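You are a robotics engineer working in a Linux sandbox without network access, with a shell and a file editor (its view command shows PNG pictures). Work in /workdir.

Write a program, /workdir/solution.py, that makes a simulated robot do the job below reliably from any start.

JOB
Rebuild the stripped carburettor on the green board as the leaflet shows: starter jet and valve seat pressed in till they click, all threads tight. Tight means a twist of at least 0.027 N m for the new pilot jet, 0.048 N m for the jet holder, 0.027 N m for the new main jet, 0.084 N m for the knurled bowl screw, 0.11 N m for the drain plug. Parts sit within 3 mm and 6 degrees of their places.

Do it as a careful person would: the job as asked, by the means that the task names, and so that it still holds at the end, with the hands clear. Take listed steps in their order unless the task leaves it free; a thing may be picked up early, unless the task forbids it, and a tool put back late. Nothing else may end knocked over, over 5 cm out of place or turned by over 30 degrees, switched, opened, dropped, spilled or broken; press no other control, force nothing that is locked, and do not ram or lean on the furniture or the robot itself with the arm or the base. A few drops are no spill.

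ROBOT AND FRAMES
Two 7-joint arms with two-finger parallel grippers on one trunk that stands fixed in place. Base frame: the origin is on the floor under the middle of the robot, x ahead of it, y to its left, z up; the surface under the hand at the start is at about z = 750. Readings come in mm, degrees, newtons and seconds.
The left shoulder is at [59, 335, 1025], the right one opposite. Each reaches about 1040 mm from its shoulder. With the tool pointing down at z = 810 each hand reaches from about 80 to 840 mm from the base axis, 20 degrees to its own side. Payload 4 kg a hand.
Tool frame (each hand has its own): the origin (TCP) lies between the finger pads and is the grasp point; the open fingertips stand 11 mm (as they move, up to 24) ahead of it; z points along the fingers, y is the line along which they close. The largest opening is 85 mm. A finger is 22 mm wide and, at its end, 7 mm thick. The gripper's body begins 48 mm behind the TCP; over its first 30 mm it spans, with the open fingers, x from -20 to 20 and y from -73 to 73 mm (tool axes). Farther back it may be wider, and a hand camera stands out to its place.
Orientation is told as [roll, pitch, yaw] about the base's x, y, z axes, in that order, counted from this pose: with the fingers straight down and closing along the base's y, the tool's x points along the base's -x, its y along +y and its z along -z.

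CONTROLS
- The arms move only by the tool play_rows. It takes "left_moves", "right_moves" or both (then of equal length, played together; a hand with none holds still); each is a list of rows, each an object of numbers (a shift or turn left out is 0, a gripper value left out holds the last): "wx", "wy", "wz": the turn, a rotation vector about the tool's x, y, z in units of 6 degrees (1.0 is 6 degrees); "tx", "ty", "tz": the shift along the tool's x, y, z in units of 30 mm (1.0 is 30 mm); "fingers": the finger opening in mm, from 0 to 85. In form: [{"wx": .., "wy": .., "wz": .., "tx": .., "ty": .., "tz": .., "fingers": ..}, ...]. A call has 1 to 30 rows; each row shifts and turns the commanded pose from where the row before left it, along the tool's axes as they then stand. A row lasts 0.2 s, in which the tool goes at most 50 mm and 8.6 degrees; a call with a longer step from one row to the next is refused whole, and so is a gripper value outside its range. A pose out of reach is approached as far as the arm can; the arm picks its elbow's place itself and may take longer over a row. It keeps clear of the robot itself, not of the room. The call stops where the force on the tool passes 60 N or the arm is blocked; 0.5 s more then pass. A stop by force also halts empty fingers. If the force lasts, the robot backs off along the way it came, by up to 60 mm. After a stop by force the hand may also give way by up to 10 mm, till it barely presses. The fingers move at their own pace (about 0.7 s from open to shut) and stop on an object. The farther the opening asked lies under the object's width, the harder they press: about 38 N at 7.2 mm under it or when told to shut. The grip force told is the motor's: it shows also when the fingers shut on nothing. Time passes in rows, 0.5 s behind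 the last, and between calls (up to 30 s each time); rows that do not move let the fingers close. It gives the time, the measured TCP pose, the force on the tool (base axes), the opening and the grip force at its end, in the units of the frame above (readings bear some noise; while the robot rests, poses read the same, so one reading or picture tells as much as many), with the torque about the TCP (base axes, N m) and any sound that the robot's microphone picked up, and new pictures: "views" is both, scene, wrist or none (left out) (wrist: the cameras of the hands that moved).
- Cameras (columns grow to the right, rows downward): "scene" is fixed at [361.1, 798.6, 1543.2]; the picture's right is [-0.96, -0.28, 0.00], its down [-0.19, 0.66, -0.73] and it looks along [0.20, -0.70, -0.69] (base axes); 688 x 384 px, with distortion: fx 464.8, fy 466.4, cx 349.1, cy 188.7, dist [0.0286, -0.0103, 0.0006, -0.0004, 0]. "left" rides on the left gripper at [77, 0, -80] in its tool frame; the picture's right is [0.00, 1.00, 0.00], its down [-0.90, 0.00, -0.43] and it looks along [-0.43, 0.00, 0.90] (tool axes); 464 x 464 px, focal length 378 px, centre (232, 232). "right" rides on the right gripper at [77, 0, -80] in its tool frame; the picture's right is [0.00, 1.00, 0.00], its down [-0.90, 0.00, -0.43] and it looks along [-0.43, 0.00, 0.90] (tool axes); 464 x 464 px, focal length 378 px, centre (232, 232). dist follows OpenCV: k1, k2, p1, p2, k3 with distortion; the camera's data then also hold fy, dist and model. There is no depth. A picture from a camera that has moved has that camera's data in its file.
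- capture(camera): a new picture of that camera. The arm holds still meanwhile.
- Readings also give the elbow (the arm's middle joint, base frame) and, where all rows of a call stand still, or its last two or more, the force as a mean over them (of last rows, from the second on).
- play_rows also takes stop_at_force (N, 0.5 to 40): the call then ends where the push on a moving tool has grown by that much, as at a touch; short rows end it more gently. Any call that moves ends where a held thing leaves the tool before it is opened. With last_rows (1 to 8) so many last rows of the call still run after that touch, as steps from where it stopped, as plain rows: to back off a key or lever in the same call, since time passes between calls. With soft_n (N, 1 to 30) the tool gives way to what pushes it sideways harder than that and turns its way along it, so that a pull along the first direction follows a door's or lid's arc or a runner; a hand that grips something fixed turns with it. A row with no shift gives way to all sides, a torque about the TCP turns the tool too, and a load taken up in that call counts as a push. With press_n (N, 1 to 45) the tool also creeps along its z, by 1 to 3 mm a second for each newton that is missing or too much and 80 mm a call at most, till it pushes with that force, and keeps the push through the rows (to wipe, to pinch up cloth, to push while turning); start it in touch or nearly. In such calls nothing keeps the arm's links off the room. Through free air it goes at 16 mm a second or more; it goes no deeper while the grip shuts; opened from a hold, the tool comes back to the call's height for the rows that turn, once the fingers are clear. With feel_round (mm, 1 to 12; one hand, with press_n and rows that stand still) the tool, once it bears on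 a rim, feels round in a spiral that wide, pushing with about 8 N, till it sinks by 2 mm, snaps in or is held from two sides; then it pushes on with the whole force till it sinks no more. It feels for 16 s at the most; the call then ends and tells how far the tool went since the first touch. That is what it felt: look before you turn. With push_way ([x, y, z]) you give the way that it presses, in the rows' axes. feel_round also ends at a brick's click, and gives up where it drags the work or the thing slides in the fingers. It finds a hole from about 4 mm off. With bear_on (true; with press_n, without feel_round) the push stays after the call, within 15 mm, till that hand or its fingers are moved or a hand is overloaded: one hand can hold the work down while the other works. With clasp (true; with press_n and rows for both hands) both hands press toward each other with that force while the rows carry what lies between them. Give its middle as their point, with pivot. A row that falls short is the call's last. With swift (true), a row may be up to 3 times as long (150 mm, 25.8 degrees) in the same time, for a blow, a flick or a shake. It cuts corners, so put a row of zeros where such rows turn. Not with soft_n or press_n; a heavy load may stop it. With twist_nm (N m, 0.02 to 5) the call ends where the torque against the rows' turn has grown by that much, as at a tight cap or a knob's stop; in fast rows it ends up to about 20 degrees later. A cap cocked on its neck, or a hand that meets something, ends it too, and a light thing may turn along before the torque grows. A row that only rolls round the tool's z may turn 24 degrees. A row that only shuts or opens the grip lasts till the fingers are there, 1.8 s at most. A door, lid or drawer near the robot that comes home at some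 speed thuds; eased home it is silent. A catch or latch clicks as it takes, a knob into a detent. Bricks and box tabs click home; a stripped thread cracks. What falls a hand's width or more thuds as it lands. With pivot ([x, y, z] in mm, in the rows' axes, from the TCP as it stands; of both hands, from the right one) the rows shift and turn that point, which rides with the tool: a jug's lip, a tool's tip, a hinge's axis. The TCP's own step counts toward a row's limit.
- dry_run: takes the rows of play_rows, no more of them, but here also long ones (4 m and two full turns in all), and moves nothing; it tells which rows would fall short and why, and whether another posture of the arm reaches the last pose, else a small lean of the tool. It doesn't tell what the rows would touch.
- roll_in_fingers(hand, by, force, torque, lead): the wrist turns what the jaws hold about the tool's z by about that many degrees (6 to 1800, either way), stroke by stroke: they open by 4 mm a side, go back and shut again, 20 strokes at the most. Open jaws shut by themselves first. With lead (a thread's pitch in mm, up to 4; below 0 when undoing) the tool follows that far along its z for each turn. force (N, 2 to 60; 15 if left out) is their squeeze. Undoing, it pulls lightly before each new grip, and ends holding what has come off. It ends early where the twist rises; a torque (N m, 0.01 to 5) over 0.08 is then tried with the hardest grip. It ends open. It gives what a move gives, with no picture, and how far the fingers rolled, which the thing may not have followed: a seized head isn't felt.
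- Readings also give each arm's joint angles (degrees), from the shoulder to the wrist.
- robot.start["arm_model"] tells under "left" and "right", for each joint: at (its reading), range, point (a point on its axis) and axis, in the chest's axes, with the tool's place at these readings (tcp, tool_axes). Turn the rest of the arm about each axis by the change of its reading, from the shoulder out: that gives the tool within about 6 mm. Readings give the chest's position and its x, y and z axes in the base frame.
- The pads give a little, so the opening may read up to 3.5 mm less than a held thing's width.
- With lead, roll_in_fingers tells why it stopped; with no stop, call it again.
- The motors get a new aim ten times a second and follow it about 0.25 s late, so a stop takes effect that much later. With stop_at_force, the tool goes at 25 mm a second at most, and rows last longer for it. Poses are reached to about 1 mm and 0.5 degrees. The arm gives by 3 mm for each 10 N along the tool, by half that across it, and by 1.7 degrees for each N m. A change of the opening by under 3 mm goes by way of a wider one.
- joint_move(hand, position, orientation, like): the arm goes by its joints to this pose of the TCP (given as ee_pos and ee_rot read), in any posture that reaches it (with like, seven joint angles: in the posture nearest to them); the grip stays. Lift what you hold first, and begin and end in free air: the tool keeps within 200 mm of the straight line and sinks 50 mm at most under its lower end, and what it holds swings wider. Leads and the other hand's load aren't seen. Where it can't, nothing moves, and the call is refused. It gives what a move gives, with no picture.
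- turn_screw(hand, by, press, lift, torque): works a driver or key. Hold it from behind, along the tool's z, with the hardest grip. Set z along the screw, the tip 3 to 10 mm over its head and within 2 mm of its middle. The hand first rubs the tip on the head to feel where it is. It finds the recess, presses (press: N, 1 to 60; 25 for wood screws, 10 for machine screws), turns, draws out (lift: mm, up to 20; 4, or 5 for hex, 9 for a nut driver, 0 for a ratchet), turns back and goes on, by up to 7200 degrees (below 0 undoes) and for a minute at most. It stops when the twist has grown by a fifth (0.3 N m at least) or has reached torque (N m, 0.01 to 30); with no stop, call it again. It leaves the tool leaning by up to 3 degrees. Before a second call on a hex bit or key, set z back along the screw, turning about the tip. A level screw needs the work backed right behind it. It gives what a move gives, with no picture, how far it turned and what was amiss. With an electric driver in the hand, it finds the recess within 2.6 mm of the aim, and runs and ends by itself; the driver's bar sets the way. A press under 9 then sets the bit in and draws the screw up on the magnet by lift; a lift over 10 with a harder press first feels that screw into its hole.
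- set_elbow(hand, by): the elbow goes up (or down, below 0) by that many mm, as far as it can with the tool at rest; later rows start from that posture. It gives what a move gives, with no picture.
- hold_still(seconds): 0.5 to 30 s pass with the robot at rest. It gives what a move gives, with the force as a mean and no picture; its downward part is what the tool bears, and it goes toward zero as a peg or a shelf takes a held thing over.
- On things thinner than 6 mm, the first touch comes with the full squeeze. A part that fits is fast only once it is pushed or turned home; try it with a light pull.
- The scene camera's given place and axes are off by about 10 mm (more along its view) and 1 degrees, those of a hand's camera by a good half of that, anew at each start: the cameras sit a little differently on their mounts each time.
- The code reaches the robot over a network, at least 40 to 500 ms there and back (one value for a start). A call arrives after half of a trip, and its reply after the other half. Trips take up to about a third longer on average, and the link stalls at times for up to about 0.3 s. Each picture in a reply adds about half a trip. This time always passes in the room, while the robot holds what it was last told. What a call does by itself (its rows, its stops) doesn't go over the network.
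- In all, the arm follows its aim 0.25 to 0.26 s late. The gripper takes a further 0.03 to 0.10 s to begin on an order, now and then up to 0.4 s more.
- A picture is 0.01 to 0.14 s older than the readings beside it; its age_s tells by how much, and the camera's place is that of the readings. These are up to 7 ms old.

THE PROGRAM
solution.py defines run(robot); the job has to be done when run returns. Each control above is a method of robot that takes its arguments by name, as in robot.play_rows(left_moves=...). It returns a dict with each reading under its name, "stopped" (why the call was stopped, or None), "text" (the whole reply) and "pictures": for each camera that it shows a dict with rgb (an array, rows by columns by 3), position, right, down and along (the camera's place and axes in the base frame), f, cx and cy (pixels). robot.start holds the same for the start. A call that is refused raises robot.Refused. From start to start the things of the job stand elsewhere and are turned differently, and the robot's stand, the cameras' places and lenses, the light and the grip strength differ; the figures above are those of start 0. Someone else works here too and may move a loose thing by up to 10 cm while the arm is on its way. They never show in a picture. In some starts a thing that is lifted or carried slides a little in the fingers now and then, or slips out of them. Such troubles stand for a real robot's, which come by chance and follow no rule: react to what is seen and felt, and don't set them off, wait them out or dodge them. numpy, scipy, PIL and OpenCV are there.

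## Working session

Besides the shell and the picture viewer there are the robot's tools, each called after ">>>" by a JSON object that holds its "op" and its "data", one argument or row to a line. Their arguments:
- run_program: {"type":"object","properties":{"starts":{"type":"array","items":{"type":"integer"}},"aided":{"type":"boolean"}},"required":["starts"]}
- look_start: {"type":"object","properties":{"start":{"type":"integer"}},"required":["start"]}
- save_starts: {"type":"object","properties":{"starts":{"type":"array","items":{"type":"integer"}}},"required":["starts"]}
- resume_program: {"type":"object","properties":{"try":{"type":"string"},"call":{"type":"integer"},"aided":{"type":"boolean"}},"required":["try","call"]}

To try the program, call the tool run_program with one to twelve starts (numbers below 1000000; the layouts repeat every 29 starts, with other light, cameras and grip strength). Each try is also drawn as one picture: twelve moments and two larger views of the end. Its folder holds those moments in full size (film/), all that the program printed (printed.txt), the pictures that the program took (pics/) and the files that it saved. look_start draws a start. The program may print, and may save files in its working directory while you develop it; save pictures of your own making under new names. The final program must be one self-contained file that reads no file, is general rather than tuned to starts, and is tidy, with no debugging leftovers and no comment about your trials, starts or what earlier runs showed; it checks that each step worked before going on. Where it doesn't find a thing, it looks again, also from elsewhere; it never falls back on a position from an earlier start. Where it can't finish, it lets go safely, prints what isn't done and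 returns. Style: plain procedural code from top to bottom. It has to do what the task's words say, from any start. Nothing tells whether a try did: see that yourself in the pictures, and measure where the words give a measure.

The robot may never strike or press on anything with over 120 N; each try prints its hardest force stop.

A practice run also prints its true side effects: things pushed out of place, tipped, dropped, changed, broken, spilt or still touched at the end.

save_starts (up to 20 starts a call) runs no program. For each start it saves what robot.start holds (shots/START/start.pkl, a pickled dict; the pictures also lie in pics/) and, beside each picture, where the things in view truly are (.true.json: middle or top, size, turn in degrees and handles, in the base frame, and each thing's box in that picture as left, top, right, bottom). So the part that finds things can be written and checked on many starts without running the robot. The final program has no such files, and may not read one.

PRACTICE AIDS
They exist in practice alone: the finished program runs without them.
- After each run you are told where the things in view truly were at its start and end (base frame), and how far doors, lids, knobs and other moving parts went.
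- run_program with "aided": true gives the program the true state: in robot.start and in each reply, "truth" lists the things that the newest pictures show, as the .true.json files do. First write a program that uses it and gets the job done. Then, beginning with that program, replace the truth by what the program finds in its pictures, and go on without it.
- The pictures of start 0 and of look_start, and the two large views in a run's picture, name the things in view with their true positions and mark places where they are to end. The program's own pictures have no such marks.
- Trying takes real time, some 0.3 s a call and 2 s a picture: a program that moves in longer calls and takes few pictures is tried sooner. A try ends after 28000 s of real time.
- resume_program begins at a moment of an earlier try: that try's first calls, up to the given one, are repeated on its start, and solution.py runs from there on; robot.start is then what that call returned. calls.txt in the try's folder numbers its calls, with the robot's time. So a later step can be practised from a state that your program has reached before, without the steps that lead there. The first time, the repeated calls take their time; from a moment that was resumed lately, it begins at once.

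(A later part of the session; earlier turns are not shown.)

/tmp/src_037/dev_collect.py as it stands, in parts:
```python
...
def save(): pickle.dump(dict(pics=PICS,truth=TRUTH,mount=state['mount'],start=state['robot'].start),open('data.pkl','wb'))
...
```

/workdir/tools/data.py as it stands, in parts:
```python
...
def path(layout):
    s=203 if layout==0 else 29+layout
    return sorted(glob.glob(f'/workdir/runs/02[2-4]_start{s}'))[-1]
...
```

>>> {"op": "run_program", "data": {
  "starts": [465,467,469,473,474,476,477,480,521,536]
}}

```text
start 465: the program ran to its end; ended at 1450 s after 793 calls; force stops 0; side effects: none; picture: runs/038_start465/film.png
truly, at the start (base frame, mm): stripped carburettor body middle [615.0, -44.0, 830.0], turned -90.0 degrees; float needle middle [462.0, -139.0, 758.0], turned 104.0 degrees; twin float middle [485.0, 91.0, 774.0], turned 100.0 degrees; jet baffle middle [621.0, 112.0, 768.0], turned -101.0 degrees; bowl gasket middle [655.0, -180.0, 772.0], turned -90.0 degrees; washed float bowl middle [483.0, -371.0, 779.0], turned -16.0 degrees; copper washer middle [605.0, -262.0, 772.0], turned -90.0 degrees; intake collar middle [521.0, -285.0, 787.0], turned 180.0 degrees; new pilot jet middle [609.0, 73.0, 769.0], turned -84.0 degrees; starter jet middle [488.0, -74.0, 772.0], turned -24.0 degrees; float valve seat middle [458.0, -64.0, 757.0], turned 59.0 degrees; jet holder middle [668.0, 57.0, 771.0], turned 64.0 degrees; new main jet middle [686.0, 111.0, 768.0], turned 84.0 degrees; drain plug middle [662.0, -383.0, 759.0], turned -83.0 degrees; knurled bowl screw middle [675.0, -262.0, 793.0], turned -90.0 degrees; knurled bowl screw middle [675.0, -307.0, 793.0], turned -90.0 degrees
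truly, at the end (base frame, mm): stripped carburettor body middle [615.0, -44.0, 830.0], turned -90.0 degrees; twin float middle [615.0, -39.0, 883.0], turned -90.0 degrees; jet baffle middle [615.0, -45.0, 888.0], turned -131.0 degrees; bowl gasket middle [615.0, -40.0, 867.0], turned 89.0 degrees; washed float bowl middle [616.0, -40.0, 891.0], turned -90.0 degrees; copper washer middle [616.0, -41.0, 915.0], turned -75.0 degrees; intake collar middle [615.0, -100.0, 839.0], turned 180.0 degrees; new pilot jet middle [615.0, -62.0, 875.0], turned -94.0 degrees; starter jet middle [597.0, -18.0, 878.0], turned 34.0 degrees; float valve seat middle [615.0, -25.0, 878.0], turned 149.0 degrees; jet holder middle [615.0, -45.0, 884.0], turned -1.0 degrees; new main jet middle [615.0, -45.0, 894.0], turned -120.0 degrees; drain plug middle [616.0, -40.0, 917.0], turned 29.0 degrees; knurled bowl screw middle [615.0, 6.0, 891.0], turned -123.0 degrees
truly, parts that move: fuel tap lever turns from 0 (shut) to 90 (open) degrees: 0 at the start, 0 to 0 on the way, 0 at the end
The carburettor is rebuilt.

start 467: the program ran to its end; ended at 1723 s after 842 calls; force stops 0; side effects: none; picture: runs/038_start467/film.png
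truly, at the start (base frame, mm): stripped carburettor body middle [665.0, 6.0, 830.0], turned -90.0 degrees; float needle middle [495.0, 49.0, 758.0], turned -44.0 degrees; twin float middle [520.0, 138.0, 774.0], turned 75.0 degrees; jet baffle middle [693.0, 180.0, 768.0], turned 151.0 degrees; bowl gasket middle [705.0, -130.0, 772.0], turned -90.0 degrees; washed float bowl middle [554.0, 3.0, 786.0], turned 94.0 degrees; copper washer middle [655.0, -212.0, 772.0], turned -90.0 degrees; intake collar middle [571.0, -235.0, 787.0], turned 180.0 degrees; new pilot jet middle [606.0, 322.0, 757.0], turned 90.0 degrees; starter jet middle [722.0, 298.0, 772.0], turned 152.0 degrees; float valve seat middle [704.0, 91.0, 769.0], turned 38.0 degrees; jet holder middle [519.0, 293.0, 771.0], turned 98.0 degrees; new main jet middle [545.0, -132.0, 768.0], turned 39.0 degrees; drain plug middle [575.0, -103.0, 771.0], turned 18.0 degrees; knurled bowl screw middle [725.0, -212.0, 793.0], turned -90.0 degrees; knurled bowl screw middle [725.0, -257.0, 793.0], turned -90.0 degrees
truly, at the end (base frame, mm): stripped carburettor body middle [639.0, 1.0, 830.0], turned -89.0 degrees; bowl gasket middle [640.0, 6.0, 867.0], turned -89.0 degrees; washed float bowl middle [640.0, 6.0, 891.0], turned 91.0 degrees; intake collar middle [640.0, -55.0, 839.0], turned -179.0 degrees; drain plug middle [640.0, 6.0, 917.0], turned 152.0 degrees; knurled bowl screw middle [640.0, -41.0, 891.0], turned -136.0 degrees; knurled bowl screw middle [639.0, 51.0, 891.0], turned -115.0 degrees
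truly, parts that move: fuel tap lever turns from 0 (shut) to 90 (open) degrees: 0 at the start, 0 to 0 on the way, 0 at the end
The carburettor is rebuilt.

start 469: the program ran to its end; ended at 1720 s after 886 calls; force stops 0; side effects: none; picture: runs/038_start469/film.png
truly, at the start (base frame, mm): stripped carburettor body middle [651.0, 187.0, 830.0], turned 98.0 degrees; float needle middle [459.0, 127.0, 758.0], turned -116.0 degrees; twin float middle [462.0, 403.0, 769.0], turned 103.0 degrees; jet baffle middle [499.0, 205.0, 768.0], turned -65.0 degrees; bowl gasket middle [655.0, -30.0, 772.0], turned -90.0 degrees; washed float bowl middle [558.0, -31.0, 786.0], turned -90.0 degrees; copper washer middle [605.0, -112.0, 772.0], turned -90.0 degrees; intake collar middle [521.0, -135.0, 787.0], turned 180.0 degrees; new pilot jet middle [688.0, 85.0, 769.0], turned 109.0 degrees; starter jet middle [472.0, -12.0, 772.0], turned -82.0 degrees; float valve seat middle [565.0, 408.0, 769.0], turned 144.0 degrees; jet holder middle [486.0, 264.0, 771.0], turned -26.0 degrees; new main jet middle [561.0, 368.0, 768.0], turned 10.0 degrees; drain plug middle [467.0, -99.0, 771.0], turned -130.0 degrees; knurled bowl screw middle [675.0, -112.0, 793.0], turned -90.0 degrees; knurled bowl screw middle [675.0, -157.0, 793.0], turned -90.0 degrees
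truly, at the end (base frame, mm): stripped carburettor body middle [572.0, 109.0, 830.0], turned 158.0 degrees; bowl gasket middle [575.0, 107.0, 867.0], turned 158.0 degrees; washed float bowl middle [575.0, 107.0, 891.0], turned -22.0 degrees; intake collar middle [520.0, 130.0, 839.0], turned -112.0 degrees; drain plug middle [575.0, 107.0, 917.0], turned 35.0 degrees; knurled bowl screw middle [533.0, 125.0, 891.0], turned -131.0 degrees; knurled bowl screw middle [618.0, 90.0, 891.0], turned -111.0 degrees; gas lighter middle [799.0, -668.0, 884.0], turned -86.0 degrees
truly, parts that move: fuel tap lever turns from 0 (shut) to 90 (open) degrees: 0 at the start, 0 to 0 on the way, 0 at the end
The carburettor is rebuilt.

start 473: the program ran to its end; ended at 2002 s after 1088 calls; force stops 0; side effects: none; picture: runs/038_start473/film.png
truly, at the start (base frame, mm): stripped carburettor body middle [665.0, -44.0, 830.0], turned -90.0 degrees; float needle middle [503.0, 6.0, 758.0], turned -47.0 degrees; twin float middle [715.0, 88.0, 774.0], turned -177.0 degrees; jet baffle middle [560.0, -65.0, 768.0], turned 135.0 degrees; bowl gasket middle [705.0, -180.0, 772.0], turned -90.0 degrees; washed float bowl middle [583.0, -197.0, 786.0], turned 74.0 degrees; copper washer middle [655.0, -262.0, 772.0], turned -90.0 degrees; intake collar middle [571.0, -285.0, 787.0], turned 180.0 degrees; new pilot jet middle [497.0, 256.0, 754.0], turned 89.0 degrees; starter jet middle [737.0, 282.0, 760.0], turned -135.0 degrees; float valve seat middle [596.0, 273.0, 757.0], turned 85.0 degrees; jet holder middle [517.0, -212.0, 771.0], turned -126.0 degrees; new main jet middle [484.0, -153.0, 756.0], turned -52.0 degrees; drain plug middle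 [687.0, -366.0, 759.0], turned 68.0 degrees; knurled bowl screw middle [725.0, -262.0, 793.0], turned -90.0 degrees; knurled bowl screw middle [725.0, -307.0, 793.0], turned -90.0 degrees
truly, at the end (base frame, mm): stripped carburettor body middle [631.0, -18.0, 830.0], turned -60.0 degrees; twin float middle [629.0, -14.0, 883.0], turned -61.0 degrees; jet baffle middle [631.0, -20.0, 888.0], turned 59.0 degrees; bowl gasket middle [629.0, -15.0, 867.0], turned 120.0 degrees; washed float bowl middle [630.0, -15.0, 891.0], turned 120.0 degrees; intake collar middle [660.0, -67.0, 839.0], turned -150.0 degrees; new pilot jet middle [640.0, -34.0, 875.0], turned 98.0 degrees; starter jet middle [602.0, -5.0, 878.0], turned -45.0 degrees; float valve seat middle [622.0, -2.0, 878.0], turned -50.0 degrees; jet holder middle [632.0, -19.0, 884.0], turned 61.0 degrees; new main jet middle [632.0, -19.0, 894.0], turned 121.0 degrees; drain plug middle [630.0, -15.0, 917.0], turned 147.0 degrees; knurled bowl screw middle [652.0, -54.0, 891.0], turned -130.0 degrees; knurled bowl screw middle [606.0, 25.0, 891.0], turned -115.0 degrees
truly, parts that move: fuel tap lever turns from 0 (shut) to 90 (open) degrees: 0 at the start, 0 to 0 on the way, 0 at the end
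Trouble with the main jet: the fingers did not get it.
The gasket is not home yet.
The carburettor is rebuilt.

start 474: the program ran to its end; ended at 1691 s after 928 calls; force stops 0; side effects: none; picture: runs/038_start474/film.png
truly, at the start (base frame, mm): stripped carburettor body middle [665.0, 56.0, 830.0], turned -90.0 degrees; float needle middle [564.0, 346.0, 770.0], turned 121.0 degrees; twin float middle [708.0, 351.0, 774.0], turned 32.0 degrees; jet baffle middle [605.0, 154.0, 768.0], turned 88.0 degrees; bowl gasket middle [705.0, -80.0, 772.0], turned -90.0 degrees; washed float bowl middle [563.0, -89.0, 786.0], turned 38.0 degrees; copper washer middle [655.0, -162.0, 772.0], turned -90.0 degrees; intake collar middle [571.0, -185.0, 787.0], turned 180.0 degrees; new pilot jet middle [534.0, 32.0, 769.0], turned -116.0 degrees; starter jet middle [732.0, 213.0, 772.0], turned 155.0 degrees; float valve seat middle [722.0, 175.0, 769.0], turned -75.0 degrees; jet holder middle [610.0, 296.0, 771.0], turned 42.0 degrees; new main jet middle [531.0, 282.0, 768.0], turned -16.0 degrees; drain plug middle [503.0, -195.0, 759.0], turned -90.0 degrees; knurled bowl screw middle [725.0, -162.0, 793.0], turned -90.0 degrees; knurled bowl screw middle [725.0, -207.0, 793.0], turned -90.0 degrees
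truly, at the end (base frame, mm): stripped carburettor body middle [617.0, 40.0, 830.0], turned -89.0 degrees; bowl gasket middle [617.0, 44.0, 867.0], turned -89.0 degrees; washed float bowl middle [617.0, 44.0, 891.0], turned 91.0 degrees; copper washer middle [617.0, 44.0, 915.0], turned -43.0 degrees; intake collar middle [617.0, -16.0, 839.0], turned -179.0 degrees; drain plug middle [617.0, 44.0, 917.0], turned -34.0 degrees; knurled bowl screw middle [617.0, -2.0, 891.0], turned -144.0 degrees; knurled bowl screw middle [616.0, 90.0, 891.0], turned -116.0 degrees
truly, parts that move: fuel tap lever turns from 0 (shut) to 90 (open) degrees: 0 at the start, 0 to 0 on the way, 0 at the end
Trouble with the jet holder: stopped in row 9 (left hand): the held thing left the tool; the commanded pose is now the measured one.
The carburettor is rebuilt.

start 476: the program ran to its end; ended at 1438 s after 869 calls; force stops 0; side effects: none; picture: runs/038_start476/film.png
truly, at the start (base frame, mm): stripped carburettor body middle [615.0, 6.0, 830.0], turned -90.0 degrees; float needle middle [530.0, 4.0, 770.0], turned 137.0 degrees; twin float middle [641.0, 359.0, 762.0], turned -40.0 degrees; jet baffle middle [452.0, 166.0, 756.0], turned 96.0 degrees; bowl gasket middle [655.0, -130.0, 772.0], turned -90.0 degrees; washed float bowl middle [558.0, -131.0, 786.0], turned -90.0 degrees; copper washer middle [605.0, -212.0, 772.0], turned -90.0 degrees; intake collar middle [521.0, -235.0, 787.0], turned 180.0 degrees; new pilot jet middle [435.0, 92.0, 757.0], turned 106.0 degrees; starter jet middle [661.0, 204.0, 772.0], turned 105.0 degrees; float valve seat middle [518.0, 306.0, 769.0], turned -138.0 degrees; jet holder middle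 [495.0, 81.0, 771.0], turned -115.0 degrees; new main jet middle [484.0, -120.0, 768.0], turned -107.0 degrees; drain plug middle [626.0, -340.0, 759.0], turned 61.0 degrees; knurled bowl screw middle [675.0, -212.0, 793.0], turned -90.0 degrees; knurled bowl screw middle [675.0, -257.0, 793.0], turned -90.0 degrees
truly, at the end (base frame, mm): stripped carburettor body middle [615.0, 7.0, 830.0], turned -90.0 degrees; twin float middle [616.0, 12.0, 883.0], turned -90.0 degrees; jet baffle middle [615.0, 6.0, 888.0], turned 149.0 degrees; bowl gasket middle [615.0, 11.0, 867.0], turned 90.0 degrees; washed float bowl middle [616.0, 11.0, 891.0], turned -90.0 degrees; intake collar middle [615.0, -49.0, 839.0], turned 180.0 degrees; new pilot jet middle [615.0, -11.0, 875.0], turned 170.0 degrees; starter jet middle [597.0, 33.0, 878.0], turned 150.0 degrees; float valve seat middle [615.0, 26.0, 878.0], turned 177.0 degrees; jet holder middle [615.0, 6.0, 884.0], turned 62.0 degrees; new main jet middle [615.0, 6.0, 894.0], turned 60.0 degrees; drain plug middle [616.0, 11.0, 917.0], turned 149.0 degrees; knurled bowl screw middle [615.0, -35.0, 891.0], turned -144.0 degrees; knurled bowl screw middle [616.0, 57.0, 891.0], turned -115.0 degrees
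truly, parts that move: fuel tap lever turns from 0 (shut) to 90 (open) degrees: 0 at the start, 0 to 0 on the way, 0 at the end
The carburettor is rebuilt.

start 477: the program ran to its end; ended at 1581 s after 873 calls; force stops 0; side effects: none; picture: runs/038_start477/film.png
truly, at the start (base frame, mm): stripped carburettor body middle [707.0, -24.0, 830.0], turned 116.0 degrees; float needle middle [584.0, 238.0, 770.0], turned 44.0 degrees; twin float middle [741.0, 188.0, 774.0], turned 103.0 degrees; jet baffle middle [640.0, 325.0, 756.0], turned -125.0 degrees; bowl gasket middle [705.0, -180.0, 772.0], turned -90.0 degrees; washed float bowl middle [554.0, -134.0, 786.0], turned -172.0 degrees; copper washer middle [655.0, -262.0, 772.0], turned -90.0 degrees; intake collar middle [571.0, -285.0, 787.0], turned -180.0 degrees; new pilot jet middle [674.0, 274.0, 754.0], turned 180.0 degrees; starter jet middle [495.0, -16.0, 760.0], turned 87.0 degrees; float valve seat middle [633.0, 123.0, 769.0], turned 138.0 degrees; jet holder middle [612.0, 79.0, 771.0], turned 14.0 degrees; new main jet middle [662.0, 144.0, 768.0], turned 83.0 degrees; drain plug middle [586.0, -38.0, 771.0], turned -82.0 degrees; knurled bowl screw middle [725.0, -262.0, 793.0], turned -90.0 degrees; knurled bowl screw middle [725.0, -307.0, 793.0], turned -90.0 degrees
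truly, at the end (base frame, mm): stripped carburettor body middle [659.0, -45.0, 830.0], turned 116.0 degrees; twin float middle [661.0, -49.0, 883.0], turned 116.0 degrees; jet baffle middle [659.0, -44.0, 888.0], turned -173.0 degrees; bowl gasket middle [661.0, -48.0, 867.0], turned -64.0 degrees; washed float bowl middle [661.0, -48.0, 891.0], turned 116.0 degrees; new pilot jet middle [651.0, -28.0, 875.0], turned 110.0 degrees; starter jet middle [687.0, -60.0, 878.0], turned -21.0 degrees; new main jet middle [659.0, -44.0, 894.0], turned 117.0 degrees; drain plug middle [661.0, -48.0, 917.0], turned 144.0 degrees
truly, parts that move: fuel tap lever turns from 0 (shut) to 90 (open) degrees: -0 at the start, -0 to -0 on the way, -0 at the end
The carburettor is rebuilt.

start 480: the program ran to its end; ended at 1583 s after 809 calls; force stops 0; side effects: none; picture: runs/038_start480/film.png
truly, at the start (base frame, mm): stripped carburettor body middle [482.0, -97.0, 830.0], turned -161.0 degrees; float needle middle [426.0, -4.0, 770.0], turned 173.0 degrees; twin float middle [616.0, 332.0, 768.0], turned -177.0 degrees; jet baffle middle [543.0, 392.0, 756.0], turned 45.0 degrees; bowl gasket middle [605.0, -130.0, 772.0], turned -90.0 degrees; washed float bowl middle [461.0, -326.0, 781.0], turned -87.0 degrees; copper washer middle [555.0, -212.0, 772.0], turned -90.0 degrees; intake collar middle [471.0, -235.0, 787.0], turned 180.0 degrees; new pilot jet middle [389.0, 196.0, 757.0], turned -30.0 degrees; starter jet middle [620.0, -65.0, 772.0], turned 117.0 degrees; float valve seat middle [501.0, 299.0, 769.0], turned -145.0 degrees; jet holder middle [426.0, 102.0, 771.0], turned 101.0 degrees; new main jet middle [625.0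, -28.0, 768.0], turned 20.0 degrees; drain plug middle [554.0, 46.0, 771.0], turned -122.0 degrees; knurled bowl screw middle [625.0, -212.0, 793.0], turned -90.0 degrees; knurled bowl screw middle [625.0, -257.0, 793.0], turned -90.0 degrees
truly, at the end (base frame, mm): stripped carburettor body middle [485.0, -68.0, 830.0], turned 139.0 degrees; twin float middle [489.0, -71.0, 883.0], turned 139.0 degrees; jet baffle middle [484.0, -67.0, 888.0], turned -23.0 degrees; bowl gasket middle [488.0, -71.0, 867.0], turned 139.0 degrees; washed float bowl middle [488.0, -71.0, 891.0], turned -41.0 degrees; copper washer middle [488.0, -71.0, 915.0], turned -128.0 degrees; intake collar middle [443.0, -32.0, 839.0], turned -131.0 degrees; new pilot jet middle [472.0, -56.0, 875.0], turned 22.0 degrees; starter jet middle [517.0, -71.0, 878.0], turned 47.0 degrees; float valve seat middle [500.0, -81.0, 878.0], turned -170.0 degrees; jet holder middle [485.0, -68.0, 884.0], turned 49.0 degrees; new main jet middle [485.0, -68.0, 894.0], turned 168.0 degrees; drain plug middle [488.0, -71.0, 917.0], turned -29.0 degrees; carburettor leaflet middle [780.0, 380.0, 883.0], turned -90.0 degrees
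truly, parts that move: fuel tap lever turns from 0 (shut) to 90 (open) degrees: 0 at the start, 0 to 0 on the way, 0 at the end
The carburettor is rebuilt.

start 521: the program ran to its end; ended at 1593 s after 953 calls; force stops 0; side effects: none; picture: runs/038_start521/film.png
truly, at the start (base frame, mm): stripped carburettor body middle [605.0, 33.0, 830.0], turned -89.0 degrees; float needle middle [513.0, -78.0, 770.0], turned 31.0 degrees; twin float middle [613.0, 368.0, 762.0], turned -69.0 degrees; jet baffle middle [621.0, 210.0, 768.0], turned -86.0 degrees; bowl gasket middle [693.0, -135.0, 772.0], turned -92.0 degrees; washed float bowl middle [547.0, -141.0, 786.0], turned 2.0 degrees; copper washer middle [641.0, -216.0, 772.0], turned -92.0 degrees; intake collar middle [556.0, -237.0, 787.0], turned 178.0 degrees; new pilot jet middle [692.0, 273.0, 769.0], turned 159.0 degrees; starter jet middle [660.0, 172.0, 772.0], turned -146.0 degrees; float valve seat middle [701.0, 326.0, 755.0], turned 179.0 degrees; jet holder middle [537.0, -89.0, 771.0], turned -137.0 degrees; new main jet middle [588.0, -207.0, 768.0], turned -10.0 degrees; drain plug middle [734.0, -335.0, 759.0], turned -114.0 degrees; knurled bowl screw middle [711.0, -218.0, 793.0], turned -92.0 degrees; knurled bowl screw middle [709.0, -263.0, 793.0], turned -92.0 degrees
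truly, at the end (base frame, mm): stripped carburettor body middle [605.0, 34.0, 830.0], turned -89.0 degrees; bowl gasket middle [605.0, 38.0, 867.0], turned -89.0 degrees; washed float bowl middle [605.0, 37.0, 891.0], turned -89.0 degrees; drain plug middle [605.0, 37.0, 917.0], turned 45.0 degrees; knurled bowl screw middle [606.0, -8.0, 891.0], turned -138.0 degrees; knurled bowl screw middle [604.0, 84.0, 891.0], turned -119.0 degrees
truly, parts that move: fuel tap lever turns from 0 (shut) to 90 (open) degrees: 0 at the start, 0 to 0 on the way, 0 at the end; choke lever turns from 0 (shut) to 45 (open) degrees: -0 at the start, -0 to -0 on the way, -0 at the end
The carburettor is rebuilt.

start 536: the program ran to its end; ended at 1809 s after 1040 calls; force stops 0; side effects: none; picture: runs/038_start536/film.png
truly, at the start (base frame, mm): stripped carburettor body middle [591.0, -58.0, 830.0], turned 2.0 degrees; float needle middle [411.0, -9.0, 758.0], turned -169.0 degrees; twin float middle [542.0, 264.0, 769.0], turned -173.0 degrees; jet baffle middle [566.0, 113.0, 768.0], turned 126.0 degrees; bowl gasket middle [605.0, -180.0, 772.0], turned -90.0 degrees; washed float bowl middle [432.0, -131.0, 786.0], turned 41.0 degrees; copper washer middle [555.0, -262.0, 772.0], turned -90.0 degrees; intake collar middle [471.0, -285.0, 787.0], turned 180.0 degrees; new pilot jet middle [458.0, -8.0, 769.0], turned 141.0 degrees; starter jet middle [420.0, 265.0, 760.0], turned -117.0 degrees; float valve seat middle [557.0, 75.0, 769.0], turned 113.0 degrees; jet holder middle [510.0, 132.0, 771.0], turned -135.0 degrees; new main jet middle [563.0, 50.0, 768.0], turned 35.0 degrees; drain plug middle [526.0, -202.0, 771.0], turned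 138.0 degrees; knurled bowl screw middle [625.0, -262.0, 793.0], turned -90.0 degrees; knurled bowl screw middle [625.0, -307.0, 793.0], turned -90.0 degrees
truly, at the end (base frame, mm): stripped carburettor body middle [590.0, -61.0, 830.0], turned -42.0 degrees; twin float middle [588.0, -58.0, 883.0], turned -42.0 degrees; bowl gasket middle [588.0, -58.0, 867.0], turned -42.0 degrees; washed float bowl middle [588.0, -58.0, 891.0], turned -43.0 degrees; drain plug middle [588.0, -58.0, 917.0], turned -89.0 degrees; knurled bowl screw middle [622.0, -89.0, 891.0], turned -138.0 degrees; knurled bowl screw middle [553.0, -28.0, 891.0], turned -129.0 degrees
truly, parts that move: fuel tap lever turns from 0 (shut) to 90 (open) degrees: 0 at the start, 0 to 0 on the way, 0 at the end
The carburettor is rebuilt.
```

```bash
cd /workdir; cmp solution.py /tmp/solution_038.py && echo same; ls -d runs/038*; ls runs/038_start477 runs/038_start477/film; ls runs/038_start477/pics | tail -8
```

```text
same
runs/038_start465
runs/038_start467
runs/038_start469
runs/038_start473
runs/038_start474
runs/038_start476
runs/038_start477
runs/038_start480
runs/038_start521
runs/038_start536
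runs/038_start477:
calls.txt
film
film.png
pics
printed.txt
solution.py

runs/038_start477/film:
00_0s.png
01_47s.png
02_97s.png
03_155s.png
04_244s.png
05_378s.png
06_526s.png
07_726s.png
08_904s.png
09_1115s.png
10_1305s.png
11_1581s.png
917_right.json
917_right.png
921_right.json
921_right.png
931_right.json
931_right.png
933_right.json
933_right.png
```

View /workdir/runs/038_start477/film.png

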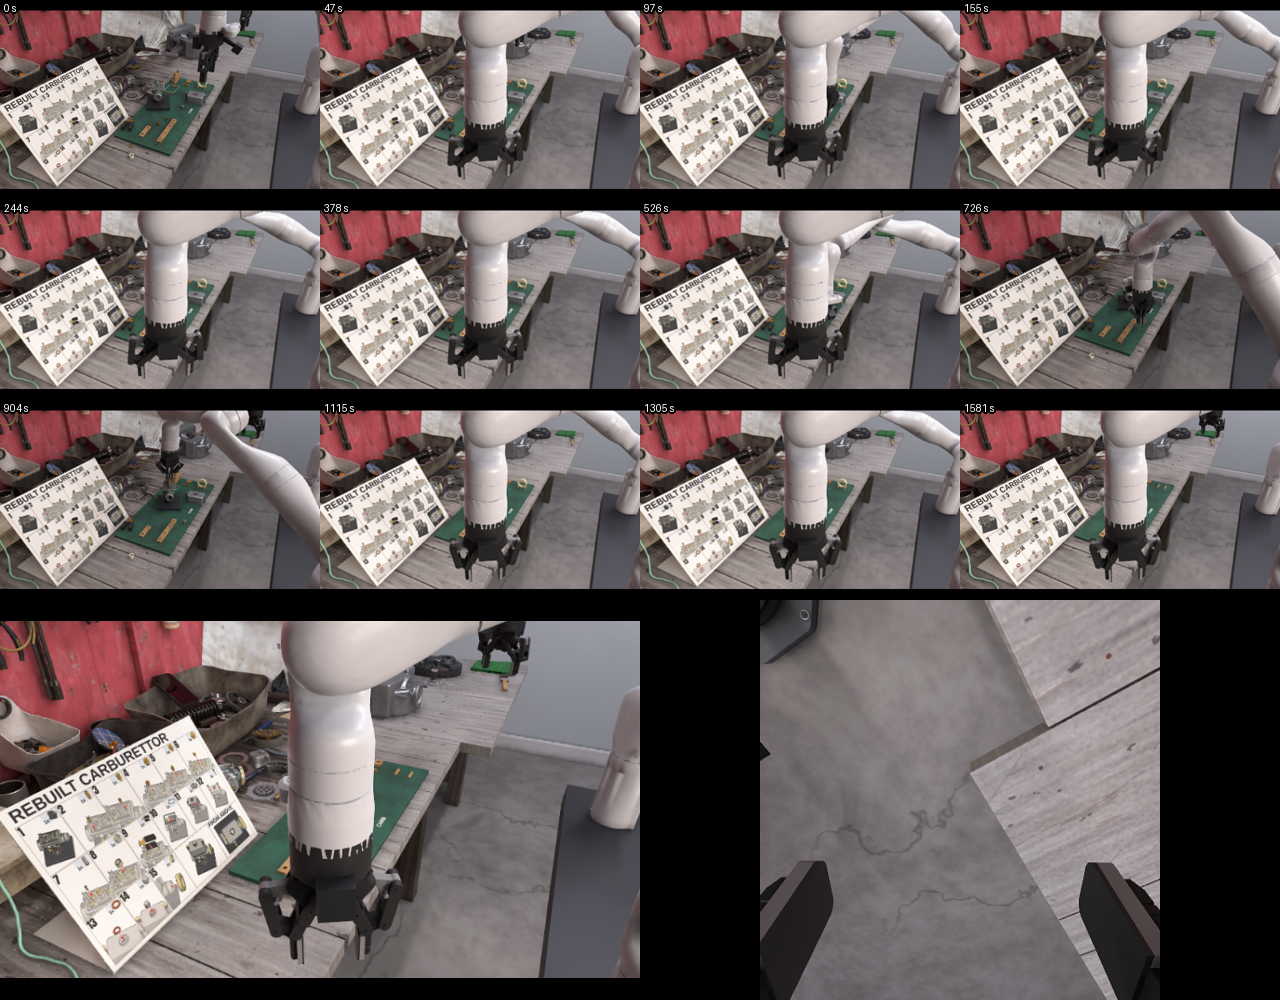

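```bash
cd /workdir; for s in 465 467 469 473 474 476 477 480 521 536; do echo "== $s"; cat runs/038_start$s/printed.txt | tail -30; ls runs/038_start$s/pics/*.png | sort -t/ -k4 -n | tail -4; done
```

```text
== 465
The carburettor is rebuilt.
runs/038_start465/pics/833_right.png
runs/038_start465/pics/837_right.png
runs/038_start465/pics/846_right.png
runs/038_start465/pics/848_right.png
== 467
The carburettor is rebuilt.
runs/038_start467/pics/885_right.png
runs/038_start467/pics/889_right.png
runs/038_start467/pics/900_right.png
runs/038_start467/pics/902_right.png
== 469
The carburettor is rebuilt.
runs/038_start469/pics/929_right.png
runs/038_start469/pics/935_right.png
runs/038_start469/pics/944_right.png
runs/038_start469/pics/946_right.png
== 473
Trouble with the main jet: the fingers did not get it.
The gasket is not home yet.
The carburettor is rebuilt.
runs/038_start473/pics/1135_right.png
runs/038_start473/pics/1139_right.png
runs/038_start473/pics/1150_right.png
runs/038_start473/pics/1152_right.png
== 474
Trouble with the jet holder: stopped in row 9 (left hand): the held thing left the tool; the commanded pose is now the measured one.
The carburettor is rebuilt.
runs/038_start474/pics/972_right.png
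runs/038_start474/pics/976_right.png
runs/038_start474/pics/986_right.png
runs/038_start474/pics/989_right.png
== 476
The carburettor is rebuilt.
runs/038_start476/pics/910_right.png
runs/038_start476/pics/914_right.png
runs/038_start476/pics/924_right.png
runs/038_start476/pics/926_right.png
== 477
The carburettor is rebuilt.
runs/038_start477/pics/917_right.png
runs/038_start477/pics/921_right.png
runs/038_start477/pics/931_right.png
runs/038_start477/pics/933_right.png
== 480
The carburettor is rebuilt.
runs/038_start480/pics/850_right.png
runs/038_start480/pics/854_right.png
runs/038_start480/pics/864_right.png
runs/038_start480/pics/866_right.png
== 521
The carburettor is rebuilt.
runs/038_start521/pics/996_right.png
runs/038_start521/pics/1000_right.png
runs/038_start521/pics/1010_right.png
runs/038_start521/pics/1012_right.png
== 536
The carburettor is rebuilt.
runs/038_start536/pics/1084_right.png
runs/038_start536/pics/1088_right.png
runs/038_start536/pics/1098_right.png
runs/038_start536/pics/1100_right.png
```

```bash
cd /workdir; cat > /tmp/mont038.py <<'E'
import glob,os,re
from PIL import Image, ImageDraw
starts=[465,467,469,473,474,476,477,480,521,536]
for part,ss in enumerate([starts[:4],starts[4:7],starts[7:]]):
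    W=Image.new('RGB',(4*400,400*len(ss)))
    for r,s in enumerate(ss):
        fs=sorted(glob.glob(f'runs/038_start{s}/pics/*.png'),key=lambda p:int(os.path.basename(p).split('_')[0]))[-4:]
        for c,f in enumerate(fs):
            im=Image.open(f).convert('RGB').resize((400,400),Image.LANCZOS)
            ImageDraw.Draw(im).text((4,4),f'{s} {os.path.basename(f)}',fill=(255,255,0))
            W.paste(im,(c*400,r*400))
    W.save(f'/tmp/end038_{part}.png')
E
python3 /tmp/mont038.py
```

```text
(no output)
```

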